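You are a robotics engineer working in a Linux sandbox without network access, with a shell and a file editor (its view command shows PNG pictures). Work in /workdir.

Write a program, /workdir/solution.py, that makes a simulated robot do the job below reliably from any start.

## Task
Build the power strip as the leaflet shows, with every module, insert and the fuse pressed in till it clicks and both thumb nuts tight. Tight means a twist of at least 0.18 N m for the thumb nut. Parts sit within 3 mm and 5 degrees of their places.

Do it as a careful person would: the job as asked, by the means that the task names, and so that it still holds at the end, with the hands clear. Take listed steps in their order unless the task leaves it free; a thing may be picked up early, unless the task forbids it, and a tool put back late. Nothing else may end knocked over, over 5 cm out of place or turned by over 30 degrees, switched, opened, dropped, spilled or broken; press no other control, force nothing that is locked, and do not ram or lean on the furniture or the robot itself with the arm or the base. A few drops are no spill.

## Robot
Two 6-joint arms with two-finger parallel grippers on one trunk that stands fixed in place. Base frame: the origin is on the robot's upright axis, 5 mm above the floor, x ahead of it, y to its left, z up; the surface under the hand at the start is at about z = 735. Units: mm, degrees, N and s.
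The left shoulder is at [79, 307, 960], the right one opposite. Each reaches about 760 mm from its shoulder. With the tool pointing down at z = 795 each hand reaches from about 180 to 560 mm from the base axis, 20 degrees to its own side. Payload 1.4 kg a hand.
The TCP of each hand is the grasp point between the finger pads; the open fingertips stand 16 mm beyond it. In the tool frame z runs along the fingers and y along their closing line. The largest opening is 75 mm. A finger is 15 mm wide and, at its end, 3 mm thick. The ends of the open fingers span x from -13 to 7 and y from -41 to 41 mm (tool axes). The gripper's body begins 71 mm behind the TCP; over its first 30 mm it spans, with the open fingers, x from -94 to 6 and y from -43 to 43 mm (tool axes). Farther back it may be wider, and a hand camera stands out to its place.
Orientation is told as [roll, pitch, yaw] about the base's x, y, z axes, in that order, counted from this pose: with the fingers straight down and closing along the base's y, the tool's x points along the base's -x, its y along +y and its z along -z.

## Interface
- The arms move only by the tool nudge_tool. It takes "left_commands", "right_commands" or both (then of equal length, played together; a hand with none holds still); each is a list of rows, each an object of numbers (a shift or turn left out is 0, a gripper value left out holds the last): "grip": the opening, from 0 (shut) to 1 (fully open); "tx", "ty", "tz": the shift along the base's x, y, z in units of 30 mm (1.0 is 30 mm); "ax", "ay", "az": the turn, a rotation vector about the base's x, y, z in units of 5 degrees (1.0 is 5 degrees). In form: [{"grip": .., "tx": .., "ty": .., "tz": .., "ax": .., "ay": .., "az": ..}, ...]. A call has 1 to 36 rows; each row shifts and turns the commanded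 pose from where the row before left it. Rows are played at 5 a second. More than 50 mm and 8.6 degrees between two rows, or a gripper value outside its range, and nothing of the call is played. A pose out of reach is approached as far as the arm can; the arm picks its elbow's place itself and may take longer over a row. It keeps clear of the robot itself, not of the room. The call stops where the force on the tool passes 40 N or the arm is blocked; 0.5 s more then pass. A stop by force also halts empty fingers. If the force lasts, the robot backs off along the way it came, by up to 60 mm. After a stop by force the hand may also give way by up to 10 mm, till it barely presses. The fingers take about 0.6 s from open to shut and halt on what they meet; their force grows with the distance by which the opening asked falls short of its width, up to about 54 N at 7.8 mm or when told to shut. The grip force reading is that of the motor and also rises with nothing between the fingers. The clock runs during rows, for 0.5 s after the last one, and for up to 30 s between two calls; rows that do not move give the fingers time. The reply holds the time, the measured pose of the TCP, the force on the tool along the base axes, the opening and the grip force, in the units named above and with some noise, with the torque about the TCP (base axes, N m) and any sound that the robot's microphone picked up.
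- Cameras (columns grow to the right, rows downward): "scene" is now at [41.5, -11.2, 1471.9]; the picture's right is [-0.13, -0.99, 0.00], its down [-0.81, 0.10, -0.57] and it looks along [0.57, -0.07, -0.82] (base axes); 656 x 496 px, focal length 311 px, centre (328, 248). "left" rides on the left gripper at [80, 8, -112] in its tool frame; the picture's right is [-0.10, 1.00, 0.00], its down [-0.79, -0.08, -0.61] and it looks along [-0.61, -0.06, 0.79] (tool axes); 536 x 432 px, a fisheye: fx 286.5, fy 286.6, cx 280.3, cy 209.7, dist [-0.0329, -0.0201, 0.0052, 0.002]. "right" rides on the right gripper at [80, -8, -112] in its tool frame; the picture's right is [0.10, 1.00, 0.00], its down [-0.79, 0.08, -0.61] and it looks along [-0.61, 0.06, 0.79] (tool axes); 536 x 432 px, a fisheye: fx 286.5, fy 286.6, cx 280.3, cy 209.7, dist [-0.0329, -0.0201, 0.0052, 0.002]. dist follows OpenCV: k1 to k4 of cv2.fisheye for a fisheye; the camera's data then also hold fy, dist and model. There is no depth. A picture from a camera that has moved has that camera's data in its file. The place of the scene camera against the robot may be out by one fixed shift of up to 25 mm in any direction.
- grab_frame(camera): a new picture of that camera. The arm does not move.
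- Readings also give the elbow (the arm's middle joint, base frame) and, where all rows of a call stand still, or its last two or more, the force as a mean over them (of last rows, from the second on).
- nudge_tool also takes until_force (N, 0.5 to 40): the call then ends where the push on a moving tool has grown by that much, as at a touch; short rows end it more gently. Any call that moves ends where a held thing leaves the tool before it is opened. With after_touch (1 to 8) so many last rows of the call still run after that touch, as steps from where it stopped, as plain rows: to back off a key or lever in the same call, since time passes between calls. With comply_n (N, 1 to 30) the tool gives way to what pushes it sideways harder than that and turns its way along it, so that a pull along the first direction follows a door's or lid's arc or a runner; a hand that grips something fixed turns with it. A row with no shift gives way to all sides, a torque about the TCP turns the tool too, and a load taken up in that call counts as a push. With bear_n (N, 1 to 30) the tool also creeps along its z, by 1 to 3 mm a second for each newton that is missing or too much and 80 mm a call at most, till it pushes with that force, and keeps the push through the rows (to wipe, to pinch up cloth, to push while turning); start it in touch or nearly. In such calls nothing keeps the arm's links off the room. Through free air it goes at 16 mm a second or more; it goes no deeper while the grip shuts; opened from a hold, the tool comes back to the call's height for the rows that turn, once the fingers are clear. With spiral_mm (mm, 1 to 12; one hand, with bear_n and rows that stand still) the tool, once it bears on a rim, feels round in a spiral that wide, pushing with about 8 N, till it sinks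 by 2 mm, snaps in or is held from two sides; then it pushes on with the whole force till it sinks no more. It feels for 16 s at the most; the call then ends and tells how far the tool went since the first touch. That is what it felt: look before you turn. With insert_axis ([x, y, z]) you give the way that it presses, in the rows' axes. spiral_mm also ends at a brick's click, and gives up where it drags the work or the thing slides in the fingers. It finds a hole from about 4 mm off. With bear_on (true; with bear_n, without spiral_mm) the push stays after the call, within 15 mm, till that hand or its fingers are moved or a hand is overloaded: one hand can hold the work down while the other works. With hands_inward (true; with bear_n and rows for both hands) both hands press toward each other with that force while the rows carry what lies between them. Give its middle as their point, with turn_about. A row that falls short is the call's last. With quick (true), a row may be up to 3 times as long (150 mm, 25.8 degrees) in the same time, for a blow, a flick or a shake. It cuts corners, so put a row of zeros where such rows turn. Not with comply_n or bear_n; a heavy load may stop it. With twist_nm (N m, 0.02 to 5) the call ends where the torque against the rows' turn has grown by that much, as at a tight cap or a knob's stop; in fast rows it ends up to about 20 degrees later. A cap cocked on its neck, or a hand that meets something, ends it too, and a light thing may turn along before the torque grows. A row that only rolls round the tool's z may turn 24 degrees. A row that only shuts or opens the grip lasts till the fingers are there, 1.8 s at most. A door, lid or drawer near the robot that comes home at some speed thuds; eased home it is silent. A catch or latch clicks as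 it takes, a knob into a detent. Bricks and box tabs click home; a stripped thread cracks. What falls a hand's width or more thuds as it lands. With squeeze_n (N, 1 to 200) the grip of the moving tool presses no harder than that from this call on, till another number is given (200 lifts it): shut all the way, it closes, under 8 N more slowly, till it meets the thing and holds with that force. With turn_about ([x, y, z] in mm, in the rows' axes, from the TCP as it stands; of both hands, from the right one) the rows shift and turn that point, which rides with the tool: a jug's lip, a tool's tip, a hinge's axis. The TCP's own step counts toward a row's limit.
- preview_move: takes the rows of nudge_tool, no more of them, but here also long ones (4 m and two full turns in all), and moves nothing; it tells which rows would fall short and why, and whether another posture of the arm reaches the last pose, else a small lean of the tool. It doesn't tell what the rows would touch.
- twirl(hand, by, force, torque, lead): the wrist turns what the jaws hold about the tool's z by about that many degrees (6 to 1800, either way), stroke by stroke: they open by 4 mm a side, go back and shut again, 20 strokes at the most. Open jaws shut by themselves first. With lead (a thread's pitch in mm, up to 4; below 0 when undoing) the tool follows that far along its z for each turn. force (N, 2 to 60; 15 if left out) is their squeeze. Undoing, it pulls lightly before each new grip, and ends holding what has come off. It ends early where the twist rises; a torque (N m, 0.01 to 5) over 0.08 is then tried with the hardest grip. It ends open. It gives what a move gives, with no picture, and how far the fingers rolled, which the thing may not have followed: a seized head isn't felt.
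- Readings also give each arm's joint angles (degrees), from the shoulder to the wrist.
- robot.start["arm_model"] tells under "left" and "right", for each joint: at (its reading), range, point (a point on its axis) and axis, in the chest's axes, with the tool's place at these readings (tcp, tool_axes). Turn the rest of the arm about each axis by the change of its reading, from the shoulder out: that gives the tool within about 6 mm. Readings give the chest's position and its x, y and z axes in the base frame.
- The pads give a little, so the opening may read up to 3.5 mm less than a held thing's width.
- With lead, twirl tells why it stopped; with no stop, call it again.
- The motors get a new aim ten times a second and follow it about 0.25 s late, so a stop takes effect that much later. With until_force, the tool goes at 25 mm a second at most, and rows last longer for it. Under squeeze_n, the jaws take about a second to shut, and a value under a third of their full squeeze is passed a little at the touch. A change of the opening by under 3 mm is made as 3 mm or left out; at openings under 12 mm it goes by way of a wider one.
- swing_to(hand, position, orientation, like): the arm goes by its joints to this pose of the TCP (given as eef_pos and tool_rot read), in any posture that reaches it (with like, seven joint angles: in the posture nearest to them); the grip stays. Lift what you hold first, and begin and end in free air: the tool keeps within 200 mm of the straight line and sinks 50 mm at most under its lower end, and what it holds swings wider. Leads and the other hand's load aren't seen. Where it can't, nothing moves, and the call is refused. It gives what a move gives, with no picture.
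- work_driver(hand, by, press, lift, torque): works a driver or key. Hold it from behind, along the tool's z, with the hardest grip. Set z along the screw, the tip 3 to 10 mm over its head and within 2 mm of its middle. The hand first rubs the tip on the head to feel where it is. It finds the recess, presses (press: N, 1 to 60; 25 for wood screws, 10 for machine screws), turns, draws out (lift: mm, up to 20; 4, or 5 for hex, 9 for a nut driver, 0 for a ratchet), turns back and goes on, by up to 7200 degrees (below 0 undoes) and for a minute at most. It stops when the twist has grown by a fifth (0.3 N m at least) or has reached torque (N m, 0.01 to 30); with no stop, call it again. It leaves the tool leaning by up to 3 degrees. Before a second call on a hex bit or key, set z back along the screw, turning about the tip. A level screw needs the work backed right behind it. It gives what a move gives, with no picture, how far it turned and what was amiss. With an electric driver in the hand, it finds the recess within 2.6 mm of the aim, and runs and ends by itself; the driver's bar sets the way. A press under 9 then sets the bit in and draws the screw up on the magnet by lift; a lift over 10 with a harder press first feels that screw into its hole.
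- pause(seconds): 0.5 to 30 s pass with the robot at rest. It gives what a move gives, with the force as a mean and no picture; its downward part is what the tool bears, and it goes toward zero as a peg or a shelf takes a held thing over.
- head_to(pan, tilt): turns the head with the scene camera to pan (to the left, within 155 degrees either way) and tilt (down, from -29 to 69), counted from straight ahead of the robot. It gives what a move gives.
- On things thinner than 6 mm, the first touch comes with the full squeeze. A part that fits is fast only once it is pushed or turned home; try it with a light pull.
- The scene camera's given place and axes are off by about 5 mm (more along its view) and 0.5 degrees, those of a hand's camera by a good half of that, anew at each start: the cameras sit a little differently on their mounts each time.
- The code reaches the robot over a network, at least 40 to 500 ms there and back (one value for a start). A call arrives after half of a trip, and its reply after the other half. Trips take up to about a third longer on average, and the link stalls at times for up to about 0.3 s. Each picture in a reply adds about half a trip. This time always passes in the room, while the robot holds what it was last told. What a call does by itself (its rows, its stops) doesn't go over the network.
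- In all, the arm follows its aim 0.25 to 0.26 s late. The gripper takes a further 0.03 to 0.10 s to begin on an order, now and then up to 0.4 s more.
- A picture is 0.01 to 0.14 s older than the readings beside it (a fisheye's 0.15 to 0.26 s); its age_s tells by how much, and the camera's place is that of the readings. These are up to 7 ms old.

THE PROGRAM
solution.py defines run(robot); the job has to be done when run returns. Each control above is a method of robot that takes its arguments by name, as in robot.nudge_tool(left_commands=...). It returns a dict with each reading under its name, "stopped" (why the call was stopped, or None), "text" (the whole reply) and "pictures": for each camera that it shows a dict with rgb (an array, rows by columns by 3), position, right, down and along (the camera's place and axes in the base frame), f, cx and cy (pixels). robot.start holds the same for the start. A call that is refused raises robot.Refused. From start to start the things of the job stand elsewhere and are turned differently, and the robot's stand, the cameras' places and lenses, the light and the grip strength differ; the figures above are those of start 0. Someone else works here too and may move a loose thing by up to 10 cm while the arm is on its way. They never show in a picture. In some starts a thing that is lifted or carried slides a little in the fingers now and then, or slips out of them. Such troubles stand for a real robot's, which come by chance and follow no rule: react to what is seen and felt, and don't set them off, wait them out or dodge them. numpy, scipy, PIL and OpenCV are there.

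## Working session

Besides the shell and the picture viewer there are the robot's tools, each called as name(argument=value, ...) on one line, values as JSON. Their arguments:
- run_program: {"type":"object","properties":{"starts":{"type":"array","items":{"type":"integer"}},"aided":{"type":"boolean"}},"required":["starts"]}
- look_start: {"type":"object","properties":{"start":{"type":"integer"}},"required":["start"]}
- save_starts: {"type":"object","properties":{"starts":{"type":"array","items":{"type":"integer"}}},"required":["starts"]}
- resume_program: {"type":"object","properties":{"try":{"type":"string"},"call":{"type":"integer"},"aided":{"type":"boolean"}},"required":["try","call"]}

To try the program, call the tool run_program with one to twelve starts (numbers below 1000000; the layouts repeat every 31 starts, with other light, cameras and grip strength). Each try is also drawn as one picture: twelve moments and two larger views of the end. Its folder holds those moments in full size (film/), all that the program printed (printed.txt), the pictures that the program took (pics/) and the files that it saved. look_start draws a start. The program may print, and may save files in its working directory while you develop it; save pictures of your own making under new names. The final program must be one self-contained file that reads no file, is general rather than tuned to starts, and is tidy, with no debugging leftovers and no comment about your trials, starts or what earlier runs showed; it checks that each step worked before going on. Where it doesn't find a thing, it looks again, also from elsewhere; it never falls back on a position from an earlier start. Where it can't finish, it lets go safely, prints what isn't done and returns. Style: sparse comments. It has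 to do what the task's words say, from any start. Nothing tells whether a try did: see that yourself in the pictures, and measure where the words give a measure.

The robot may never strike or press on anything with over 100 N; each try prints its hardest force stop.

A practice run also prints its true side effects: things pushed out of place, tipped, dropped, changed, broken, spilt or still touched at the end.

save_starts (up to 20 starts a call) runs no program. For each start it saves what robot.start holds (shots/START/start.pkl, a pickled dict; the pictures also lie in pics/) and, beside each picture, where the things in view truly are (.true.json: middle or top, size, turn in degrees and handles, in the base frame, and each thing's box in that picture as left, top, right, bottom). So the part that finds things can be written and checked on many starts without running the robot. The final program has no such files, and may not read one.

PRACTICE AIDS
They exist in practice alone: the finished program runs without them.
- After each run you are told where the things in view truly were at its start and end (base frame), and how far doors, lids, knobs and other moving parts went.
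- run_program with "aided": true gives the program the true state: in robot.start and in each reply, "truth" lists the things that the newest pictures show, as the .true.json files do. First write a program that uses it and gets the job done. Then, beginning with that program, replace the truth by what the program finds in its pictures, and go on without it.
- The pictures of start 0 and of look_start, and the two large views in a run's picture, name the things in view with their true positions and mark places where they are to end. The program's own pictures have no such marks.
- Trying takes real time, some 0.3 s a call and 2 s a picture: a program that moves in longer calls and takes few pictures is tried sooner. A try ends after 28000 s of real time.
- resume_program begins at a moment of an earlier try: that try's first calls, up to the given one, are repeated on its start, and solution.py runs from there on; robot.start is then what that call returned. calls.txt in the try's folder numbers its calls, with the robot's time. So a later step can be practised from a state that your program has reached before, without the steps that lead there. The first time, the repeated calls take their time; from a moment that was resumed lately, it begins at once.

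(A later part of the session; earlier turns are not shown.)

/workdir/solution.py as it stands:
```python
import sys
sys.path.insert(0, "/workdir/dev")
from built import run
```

View /tmp/a.png

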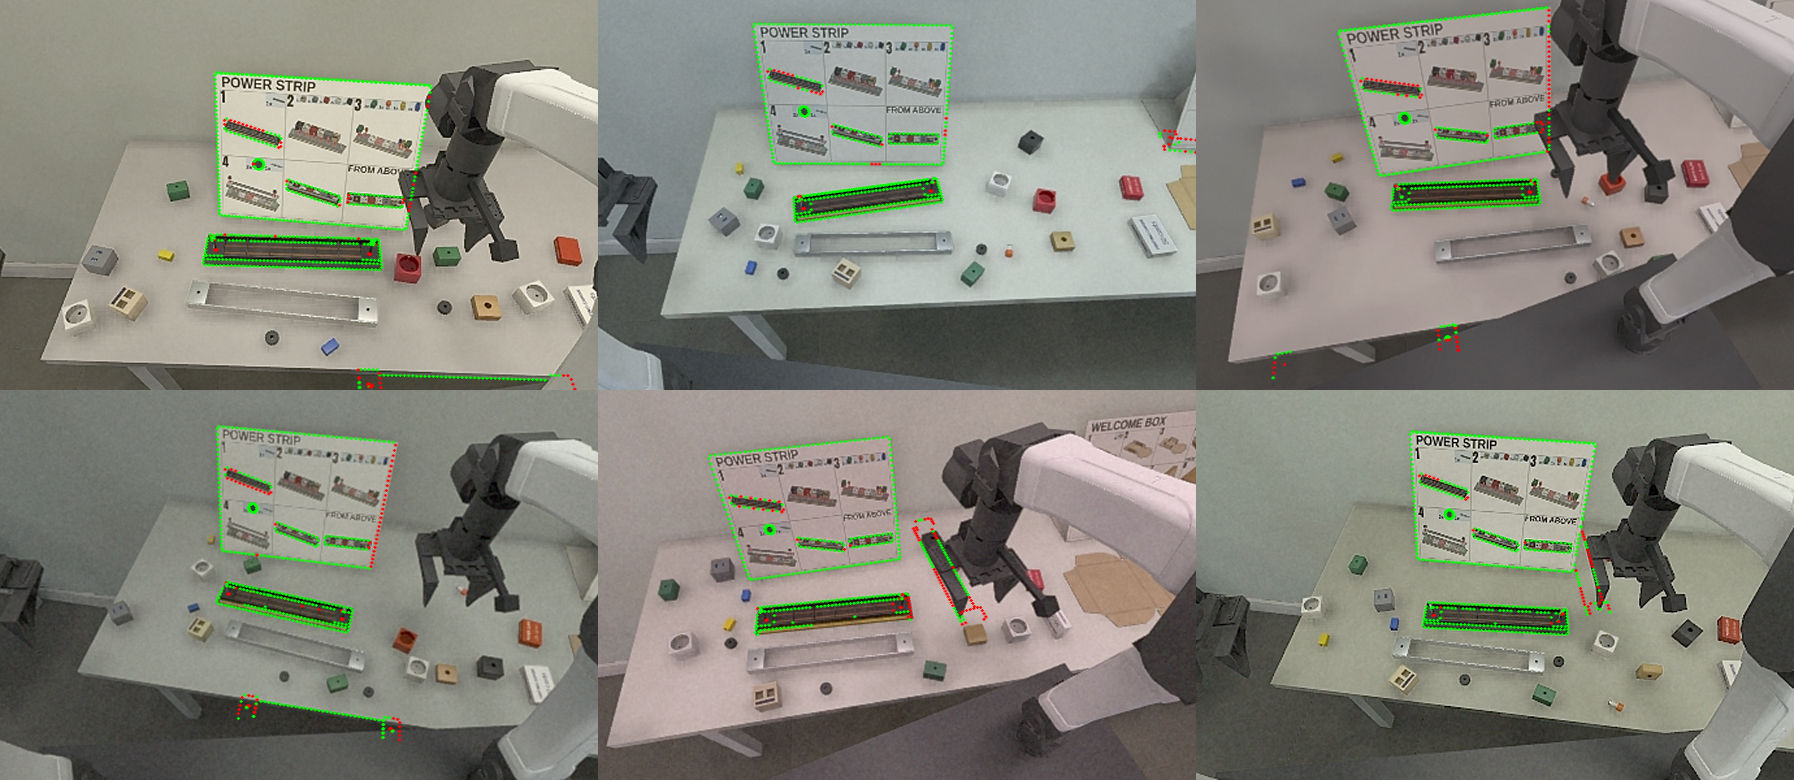

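```bash
cd /workdir && ls -la . src dev runs && wc -l src/*.py dev/*.py && cat dev/build.sh
```

```text
.:
total 40
drwxr-xr-x  8 agent agent 4096 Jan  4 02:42 .
drwxr-xr-x 22 root  root  4096 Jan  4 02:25 ..
drwxr-xr-x  3 agent agent 4096 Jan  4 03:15 dev
drwxr-xr-x  2 agent agent 4096 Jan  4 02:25 pics
drwxr-xr-x 17 agent agent 4096 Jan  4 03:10 runs
drwxr-xr-x 23 agent agent 4096 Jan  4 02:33 shots
-rw-r--r--  1 agent agent   68 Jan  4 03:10 solution.py
drwxr-xr-x  2 agent agent 4096 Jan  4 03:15 src
drwxr-xr-x  3 agent agent 4096 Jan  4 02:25 start0

dev:
total 183040
drwxr-xr-x 3 agent agent     4096 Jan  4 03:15 .
drwxr-xr-x 8 agent agent     4096 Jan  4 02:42 ..
drwxr-xr-x 2 agent agent     4096 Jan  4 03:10 __pycache__
-rwxr-xr-x 1 agent agent      478 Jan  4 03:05 build.sh
-rw-r--r-- 1 agent agent    43160 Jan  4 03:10 built.py
-rw-r--r-- 1 agent agent     2308 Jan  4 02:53 cal1.py
-rw-r--r-- 1 agent agent 61967351 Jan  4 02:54 cal14.pkl
-rw-r--r-- 1 agent agent 62663608 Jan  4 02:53 cal2.pkl
-rw-r--r-- 1 agent agent 62663608 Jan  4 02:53 cal5.pkl
-rw-r--r-- 1 agent agent      965 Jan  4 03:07 e1.py
-rw-r--r-- 1 agent agent      857 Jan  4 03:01 e2.py
-rw-r--r-- 1 agent agent      906 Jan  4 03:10 e3.py
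-rw-r--r-- 1 agent agent     1600 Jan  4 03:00 ekf1.py
-rw-r--r-- 1 agent agent     1286 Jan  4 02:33 ex0.py
-rw-r--r-- 1 agent agent     3792 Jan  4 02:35 kin.py
-rw-r--r-- 1 agent agent     1955 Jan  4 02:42 lib.py
-rw-r--r-- 1 agent agent      749 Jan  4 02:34 mont.py
-rw-r--r-- 1 agent agent     3337 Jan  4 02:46 pfit.py
-rw-r--r-- 1 agent agent     2840 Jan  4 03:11 pl1.py
-rw-r--r-- 1 agent agent     5689 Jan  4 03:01 proto.py
-rw-r--r-- 1 agent agent      437 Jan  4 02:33 px.py
-rw-r--r-- 1 agent agent      692 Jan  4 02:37 sh.py
-rw-r--r-- 1 agent agent      500 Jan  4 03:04 shp.py
-rw-r--r-- 1 agent agent     1360 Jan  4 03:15 sv1.py
-rw-r--r-- 1 agent agent      261 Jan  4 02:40 truth.py

runs:
total 68
drwxr-xr-x 17 agent agent 4096 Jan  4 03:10 .
drwxr-xr-x  8 agent agent 4096 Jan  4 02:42 ..
drwxr-xr-x  3 agent agent 4096 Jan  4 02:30 002_start4
drwxr-xr-x  4 agent agent 4096 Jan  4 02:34 004_start2
drwxr-xr-x  4 agent agent 4096 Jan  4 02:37 005_start2
drwxr-xr-x  4 agent agent 4096 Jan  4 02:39 006_start2
drwxr-xr-x  4 agent agent 4096 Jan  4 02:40 007_start2
drwxr-xr-x  4 agent agent 4096 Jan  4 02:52 008_start14
drwxr-xr-x  4 agent agent 4096 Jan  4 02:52 008_start2
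drwxr-xr-x  4 agent agent 4096 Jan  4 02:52 008_start5
drwxr-xr-x  4 agent agent 4096 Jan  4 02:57 009_start2
drwxr-xr-x  4 agent agent 4096 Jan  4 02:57 009_start5
drwxr-xr-x  4 agent agent 4096 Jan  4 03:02 010_start2
drwxr-xr-x  4 agent agent 4096 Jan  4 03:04 011_start2
drwxr-xr-x  4 agent agent 4096 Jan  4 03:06 012_start2
drwxr-xr-x  4 agent agent 4096 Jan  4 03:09 013_start2
drwxr-xr-x  4 agent agent 4096 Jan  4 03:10 014_start2

src:
total 80
drwxr-xr-x 2 agent agent  4096 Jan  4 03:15 .
drwxr-xr-x 8 agent agent  4096 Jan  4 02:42 ..
-rw-r--r-- 1 agent agent  2103 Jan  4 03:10 a_geom.py
-rw-r--r-- 1 agent agent  6657 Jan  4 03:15 b_shapes.py
-rw-r--r-- 1 agent agent  4370 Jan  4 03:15 c_parts.py
-rw-r--r-- 1 agent agent 10382 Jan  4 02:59 d_vision.py
-rw-r--r-- 1 agent agent  5307 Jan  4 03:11 e_arm.py
-rw-r--r-- 1 agent agent  9420 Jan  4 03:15 f_belief.py
-rw-r--r-- 1 agent agent  7458 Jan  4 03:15 g_find.py
-rw-r--r-- 1 agent agent  9132 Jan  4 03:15 h_plan.py
    80 src/a_geom.py
   137 src/b_shapes.py
    85 src/c_parts.py
   199 src/d_vision.py
   118 src/e_arm.py
   191 src/f_belief.py
   128 src/g_find.py
   154 src/h_plan.py
   870 dev/built.py
    36 dev/cal1.py
    17 dev/e1.py
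    13 dev/e2.py
    16 dev/e3.py
    23 dev/ekf1.py
    23 dev/ex0.py
    67 dev/kin.py
    32 dev/lib.py
    17 dev/mont.py
    57 dev/pfit.py
    36 dev/pl1.py
    86 dev/proto.py
     7 dev/px.py
    12 dev/sh.py
     8 dev/shp.py
    18 dev/sv1.py
     8 dev/truth.py
  2438 total
#!/bin/bash
# build.sh            : src/*.py -> solution.py
# build.sh dev files  : src/*.py + files -> dev/built.py, solution.py imports it (so that states can be pickled)
cd /workdir
if [ $# -eq 0 ]; then cat src/*.py > solution.py; python3 -c "import solution" && wc -l solution.py; rm -rf __pycache__
else cat src/*.py $@ > dev/built.py; printf 'import sys\nsys.path.insert(0, "/workdir/dev")\nfrom built import run\n' > solution.py; (cd dev; python3 -c "import built"); fi
```

```bash
cd /workdir && cat src/a_geom.py src/b_shapes.py src/c_parts.py
```

```text
"""Builds the modular power strip with two soft arms, guided by fitting part models to the pictures."""
import itertools
from dataclasses import dataclass

import cv2
import numpy as np
from scipy import ndimage
from scipy.linalg import block_diag
from scipy.spatial import ConvexHull
from scipy.spatial.transform import Rotation

# ---------------------------------------------------------------- geometry (mm, degrees, 4x4 poses)

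UP = np.array([0.0, 0.0, 1.0])
norm = np.linalg.norm


def unit(v):
    v = np.asarray(v, float)
    return v / np.maximum(norm(v, axis=-1, keepdims=True), 1e-12)


def shift(*p):
    p = np.asarray(p[0] if len(p) == 1 else p, float)
    T = np.zeros(p.shape[:-1] + (4, 4)) + np.eye(4)
    T[..., :3, 3] = p
    return T


def turn(axis, angle):
    c, s = np.cos(np.radians(angle)), np.sin(np.radians(angle))
    i, j = (axis + 1) % 3, (axis + 2) % 3
    T = np.zeros(np.shape(angle) + (4, 4)) + np.eye(4)
    T[..., i, i], T[..., i, j], T[..., j, i], T[..., j, j] = c, -s, s, c
    return T


def inv(T):
    out = np.eye(4)
    out[:3, :3] = T[:3, :3].T
    out[:3, 3] = -T[:3, :3].T @ T[:3, 3]
    return out


def apply(T, points):
    return np.asarray(points, float) @ T[:3, :3].T + T[:3, 3]


def moved(T, step, about=None):
    """T shifted by step[:3] and turned by the rotation vector step[3:] about a point, by default its origin."""
    about = T[:3, 3] if about is None else about
    R = Rotation.from_rotvec(step[3:6], degrees=True).as_matrix()
    out = np.eye(4)
    out[:3, :3] = R @ T[:3, :3]
    out[:3, 3] = R @ (T[:3, 3] - about) + about + step[:3]
    return out


def offset(A, B):
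    """The step that takes pose A to pose B."""
    spin = Rotation.from_matrix(B[:3, :3] @ A[:3, :3].T).as_rotvec(degrees=True)
    return np.r_[B[:3, 3] - A[:3, 3], spin]


def raised(T, height):
    return shift(0, 0, height) @ T


def angle(a, b):
    return np.degrees(np.arccos(np.clip(unit(a) @ unit(b), -1, 1)))


def bearing(v):
    return np.degrees(np.arctan2(v[1], v[0]))


def wrap(a, period=360):
    return (a + period / 2) % period - period / 2


# ---------------------------------------------------------------- shapes

# Rough colours under a light in which the table is grey 130. None: the brightness can't be foreseen.
PAINT = {
    "table": (130, 130, 130), "black": (36, 36, 38), "hole": (14, 14, 14), "dark": (48, 48, 50),
    "copper": (150, 90, 45), "stripe": (135, 115, 25), "white": (150, 150, 152), "red": (140, 35, 35),
    "grey": (82, 85, 92), "beige": (145, 130, 105), "label": (45, 40, 80), "green": (35, 85, 50),
    "blue": (35, 70, 135), "yellow": (155, 120, 20), "orange": (160, 72, 15), "cream": (145, 142, 128),
    "wood": (140, 105, 60), "finger": (40, 40, 40), "metal": None,
}
PAINT_NAMES = list(PAINT)
PAINT_RGB = np.array([PAINT[name] or (130, 130, 135) for name in PAINT_NAMES], float)
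FINGER, METAL = PAINT_NAMES.index("finger"), PAINT_NAMES.index("metal")


class Solid:
    """A convex body: half-spaces, at most one cylinder along z, and the holes cut from it."""

    def __init__(self, paint, planes, lines, corners, tube=None, holes=()):
        self.paint = PAINT_NAMES.index(paint)
        self.planes, self.lines, self.corners = np.array(planes, float), lines, np.array(corners, float)
        self.tube, self.holes = tube, holes
        self.middle = (self.corners.min(0) + self.corners.max(0)) / 2
        self.radius = norm(self.corners - self.middle, axis=1).max()

    def span(self, origin, rays):
        """Where the rays enter and leave, with the surface normals there."""
        normals = self.planes[:, :3]
        slope = rays @ normals.T
        slope[np.abs(slope) < 1e-9] = 1e-9
        t = (self.planes[:, 3] - normals @ origin) / slope
        enter, leave = np.where(slope < 0, t, -np.inf), np.where(slope > 0, t, np.inf)
        t0, t1, n0, n1 = enter.max(1), leave.min(1), normals[enter.argmax(1)], normals[leave.argmin(1)]
        if self.tube:
            o, r = origin[:2] - self.tube[:2], self.tube[2]
            a, b = (rays[:, :2] ** 2).sum(1) + 1e-12, rays[:, :2] @ o
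            square = b * b - a * (o @ o - r * r)
            root = np.sqrt(np.maximum(square, 0))
            for sign, ends, faces in ((-1, t0, n0), (1, t1, n1)):
                wall = (-b + sign * root) / a
                use = sign * wall < sign * ends
                ends[use] = wall[use]
                faces[use] = np.c_[(o + rays[use, :2] * wall[use, None]) / r, np.zeros(use.sum())]
            t1[square < 0] = -np.inf
        return t0, t1, n0, n1

    def hit(self, origin, rays):
        t, far, normal, _ = self.span(origin, rays)
        paint = np.full(len(rays), self.paint)
        for hole in self.holes:
            h0, h1, _, wall = hole.span(origin, rays)
            inside = (h0 <= t + 1e-3) & (t <= h1)
            t[inside], normal[inside], paint[inside] = h1[inside], -wall[inside], hole.paint
        t[(t > far - 1e-4) | (t < 0)] = np.inf
        return t, normal, paint

    def edges(self, eye, spacing):
        """Points and tangents along all edges and, as seen from the eye, the outline."""
        lines, found = list(self.lines), []
        if self.tube:
            x, y, r = self.tube
            heights = self.corners[:, 2].min(), self.corners[:, 2].max()
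            a = np.linspace(0, 2 * np.pi, max(12, int(2 * np.pi * r / spacing)), endpoint=False)
            for z in heights:
                found.append(np.c_[x + r * np.cos(a), y + r * np.sin(a), z + 0 * a, -np.sin(a), np.cos(a), 0 * a])
            away = np.hypot(eye[0] - x, eye[1] - y)
            for side in (-1, 1) if away > r else ():
                a = np.arctan2(eye[1] - y, eye[0] - x) + side * np.arccos(r / away)
                lines.append([np.array([x + r * np.cos(a), y + r * np.sin(a), z]) for z in heights])
        for a, b in lines:
            n = int(norm(b - a) / spacing + 0.3)
            if n:
                found.append(np.c_[a + np.outer((np.arange(n) + 0.5) / n, b - a), np.tile(unit(b - a), (n, 1))])
        for hole in self.holes:
            found += hole.edges(eye, spacing)
        return found


def box(paint, length, width, z0, z1, x=0.0, y=0.0, holes=()):
    lo, hi = np.array([x - length / 2, y - width / 2, z0]), np.array([x + length / 2, y + width / 2, z1])
    corners = np.array(list(itertools.product(*zip(lo, hi))))
    lines = [(a, b) for a, b in itertools.combinations(corners, 2) if (a != b).sum() == 1]
    if z1 - z0 < 0.5:
        lines = [(a, b) for a, b in lines if a[2] == b[2] == z1]
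    return Solid(paint, np.c_[np.r_[np.eye(3), -np.eye(3)], np.r_[hi, -lo]], lines, corners, holes=holes)


def rod(paint, diameter, z0, z1, x=0.0, y=0.0, holes=()):
    r = diameter / 2
    corners = list(itertools.product((x - r, x + r), (y - r, y + r), (z0, z1)))
    return Solid(paint, [(0, 0, 1, z1), (0, 0, -1, -z0)], [], corners, (x, y, r), holes)


def wedge(paint, corners, lines=()):
    corners = np.array(corners, float)
    planes = np.unique(ConvexHull(corners).equations.round(5), axis=0) * [1, 1, 1, -1]
    return Solid(paint, planes, [(corners[i], corners[j]) for i, j in lines], corners)


@dataclass
class Body:
    """Solids drawn at nominal size, with the scale and pose that they have in the room."""
    solids: list
    pose: np.ndarray
    scale: float = 1.0

    def at(self, pose):
        return Body(self.solids, pose, self.scale)

    def edges(self, eye, spacing):
        eye = apply(inv(self.pose), eye) / self.scale
        found = np.concatenate([e for solid in self.solids for e in solid.edges(eye, spacing / self.scale)])
        return found[:, :3] * self.scale, found[:, 3:]

    def bounds(self):
        corners = np.concatenate([solid.corners for solid in self.solids]) * self.scale
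        return corners.min(0), corners.max(0)


def cast(bodies, eye, rays):
    """Distance, normal, paint and body index of what each ray meets first; else the table."""
    n = len(rays)
    depth, normal, paint, owner = np.full(n, np.inf), np.tile(UP, (n, 1)), np.zeros(n, int), np.full(n, -1)
    for index, body in enumerate(bodies):
        origin, local = (eye - body.pose[:3, 3]) @ body.pose[:3, :3] / body.scale, rays @ body.pose[:3, :3]
        for solid in body.solids:
            to = solid.middle - origin
            near = np.flatnonzero(to @ to - np.maximum(local @ to, 0) ** 2 < solid.radius ** 2)
            if len(near):
                t, faces, paints = solid.hit(origin, local[near])
                first = t * body.scale < depth[near]
                i = near[first]
                depth[i], paint[i], owner[i] = t[first] * body.scale, paints[first], index
                normal[i] = faces[first] @ body.pose[:3, :3].T
    return depth, normal, paint, owner


# ---------------------------------------------------------------- the kit, at nominal size
# Each part has its origin under its middle. On the strip x runs from the fuse to the data module,
# and the yellow stripe lies towards -y.

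FLOOR, WALL_TOP, STUD_TOP, STUD_X, BAY = 6.8, 20.2, 55.0, 162.1, 48.05
MODULE_H, BLOCK_H, INSERT_H, FUSE_H, NUT_H, COVER_H, PLATE = 36.0, 30.0, 29.0, 32.0, 15.0, 20.7, 4.0
POCKET_X = 11.15


def module(paint, *holes):
    return [box(paint, 47, 45, 11, MODULE_H, holes=holes), box(paint, 44.8, 44.9, 0, 11)]


def mains(paint):
    return module(paint, rod(paint, 38.7, 20, MODULE_H)) + [rod("hole", 4.9, 20, 20.1, x=x) for x in (-9.6, 9.6)]


def insert(paint):
    return [box(paint, 14.6, 16.6, 0, INSERT_H, holes=[box("hole", 11, 8.6, 19, INSERT_H)])]


def drawing(x, y, slant):
    corners = [(x + u, y + v + slant * u, z) for z in (0.1, 0) for u, v in ((-59, -12), (59, -12), (59, 12), (-59, 12))]
    return wedge("dark", corners, [(0, 1), (1, 2), (2, 3), (3, 0)])


SHAPES = {
    "channel": [box("black", 368, 75.7, 3, FLOOR), box("stripe", 352.7, 7.2, FLOOR, FLOOR + 0.1, y=-32.4)]
    + [box("black", 1.9, 46.4, FLOOR, 15, x=k * BAY) for k in range(-3, 4)]
    + [solid for s in (-1, 1) for solid in (
        box("black", 360, 2.45, FLOOR, WALL_TOP, y=24.4 * s), box("copper", 287, 4.25, FLOOR, FLOOR + 0.1, y=9 * s),
        rod("metal", 5, FLOOR, 41, x=STUD_X * s), rod("metal", 6, 41, STUD_TOP, x=STUD_X * s))],
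    "cover": [solid for s in (-1, 1) for solid in (
        box("metal", 360, 2.2, 0, COVER_H, y=24.9 * s),
        box("metal", 35.5, 47.6, COVER_H - PLATE, COVER_H, x=162.25 * s,
            holes=[rod("hole", 6.9, COVER_H - PLATE, COVER_H, x=STUD_X * s)]))],
    "fuse module": module("dark", rod("hole", 12.6, 16, MODULE_H)),
    "white module": mains("white"),
    "red module": mains("red"),
    "charger": module("grey") + [solid for y in (-9.1, 9.1) for solid in (
        box("hole", 13, 5, MODULE_H, MODULE_H + 0.1, y=y), box("blue", 10.8, 1.9, MODULE_H, MODULE_H + 0.2, y=y))],
    "data module": module("beige", *(box("beige", 15.4, 17.4, 16, MODULE_H, x=POCKET_X * s) for s in (-1, 1)))
    + [box("label", 38.6, 7, MODULE_H, MODULE_H + 0.2, y=-16.1)],
    "end block": [box("green", 30, 45, 0, BLOCK_H, holes=[rod("hole", 6.8, 0, BLOCK_H)])],
    "blue insert": insert("blue"),
    "yellow insert": insert("yellow"),
    "fuse": [rod("orange", 18, 20, FUSE_H), rod("cream", 11.8, 4, 20), rod("metal", 10, 0, 4)],
    "nut": [rod("dark", 24.2, 5, NUT_H, holes=[rod("hole", 6, 5, NUT_H)]), rod("dark", 13, 0, 5)],
    "leaflet": [box("metal", 420, 300, -4, 0, y=159), drawing(135.5, 71.5, 0), drawing(0, 78, -0.25),
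                drawing(-134, 197, -0.25), rod("dark", 22, 0, 0.1, x=-121, y=133)],
}
UNSCALED, ROUND = ("fingers", "leaflet"), ("fuse", "nut")
LEAFLET_LEAN = 60


def extent(kind):
    return np.ptp(Body(SHAPES[kind], np.eye(4)).bounds(), axis=0)


def twins(kind):
    """The turns that leave a part as it is."""
    return turn(2, np.arange(0, 360, 15 if kind in ROUND else 360 if kind in ("data module", "channel") else 180))


def rests(kind, scale):
    """The ways in which a part can lie with its middle over the origin: upright, on its sides, upside down."""
    if kind in ("channel", "cover"):
        return [np.eye(4)]
    sides = [turn(1, 81 if kind == "fuse" else 90)] + ([] if kind in ROUND else [turn(0, 90), turn(1, -90), turn(0, -90)])
    corners = np.concatenate([solid.corners for solid in SHAPES[kind]]) * scale
    poses = [tilt @ shift(0, 0, -extent(kind)[2] * scale / 2) for tilt in (np.eye(4), *sides, turn(1, 180))]
    return [raised(pose, -apply(pose, corners)[:, 2].min()) for pose in poses]


def finger_solids(gap):
    """The gripper as its own camera sees it, in the tool frame."""
    tip = [(7, 0, 16), (7, 2.5, 16), (-5, 0, 16), (-5, 2.5, 16), (7, 0.3, -9), (7, 7, -9), (-26, 0.3, -9), (-26, 7, -9)]
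    root = tip[4:] + [(7, 27, -51), (7, 27, -71), (7, 3, -71), (-60, 1, -49), (-94, 1, -62), (-94, 27, -62), (-94, 1, -71)]
    solids = [wedge("finger", list(itertools.product((-94, 8), (-45, 45), (-200, -63))))]
    for s in (-1, 1):
        for corners, lines in ((tip, [(0, 1), (0, 2), (1, 5), (2, 6)]), (root, [])):
            solids.append(wedge("finger", [(x, s * (gap / 2 + y), z) for x, y, z in corners], lines))
    return solids
```

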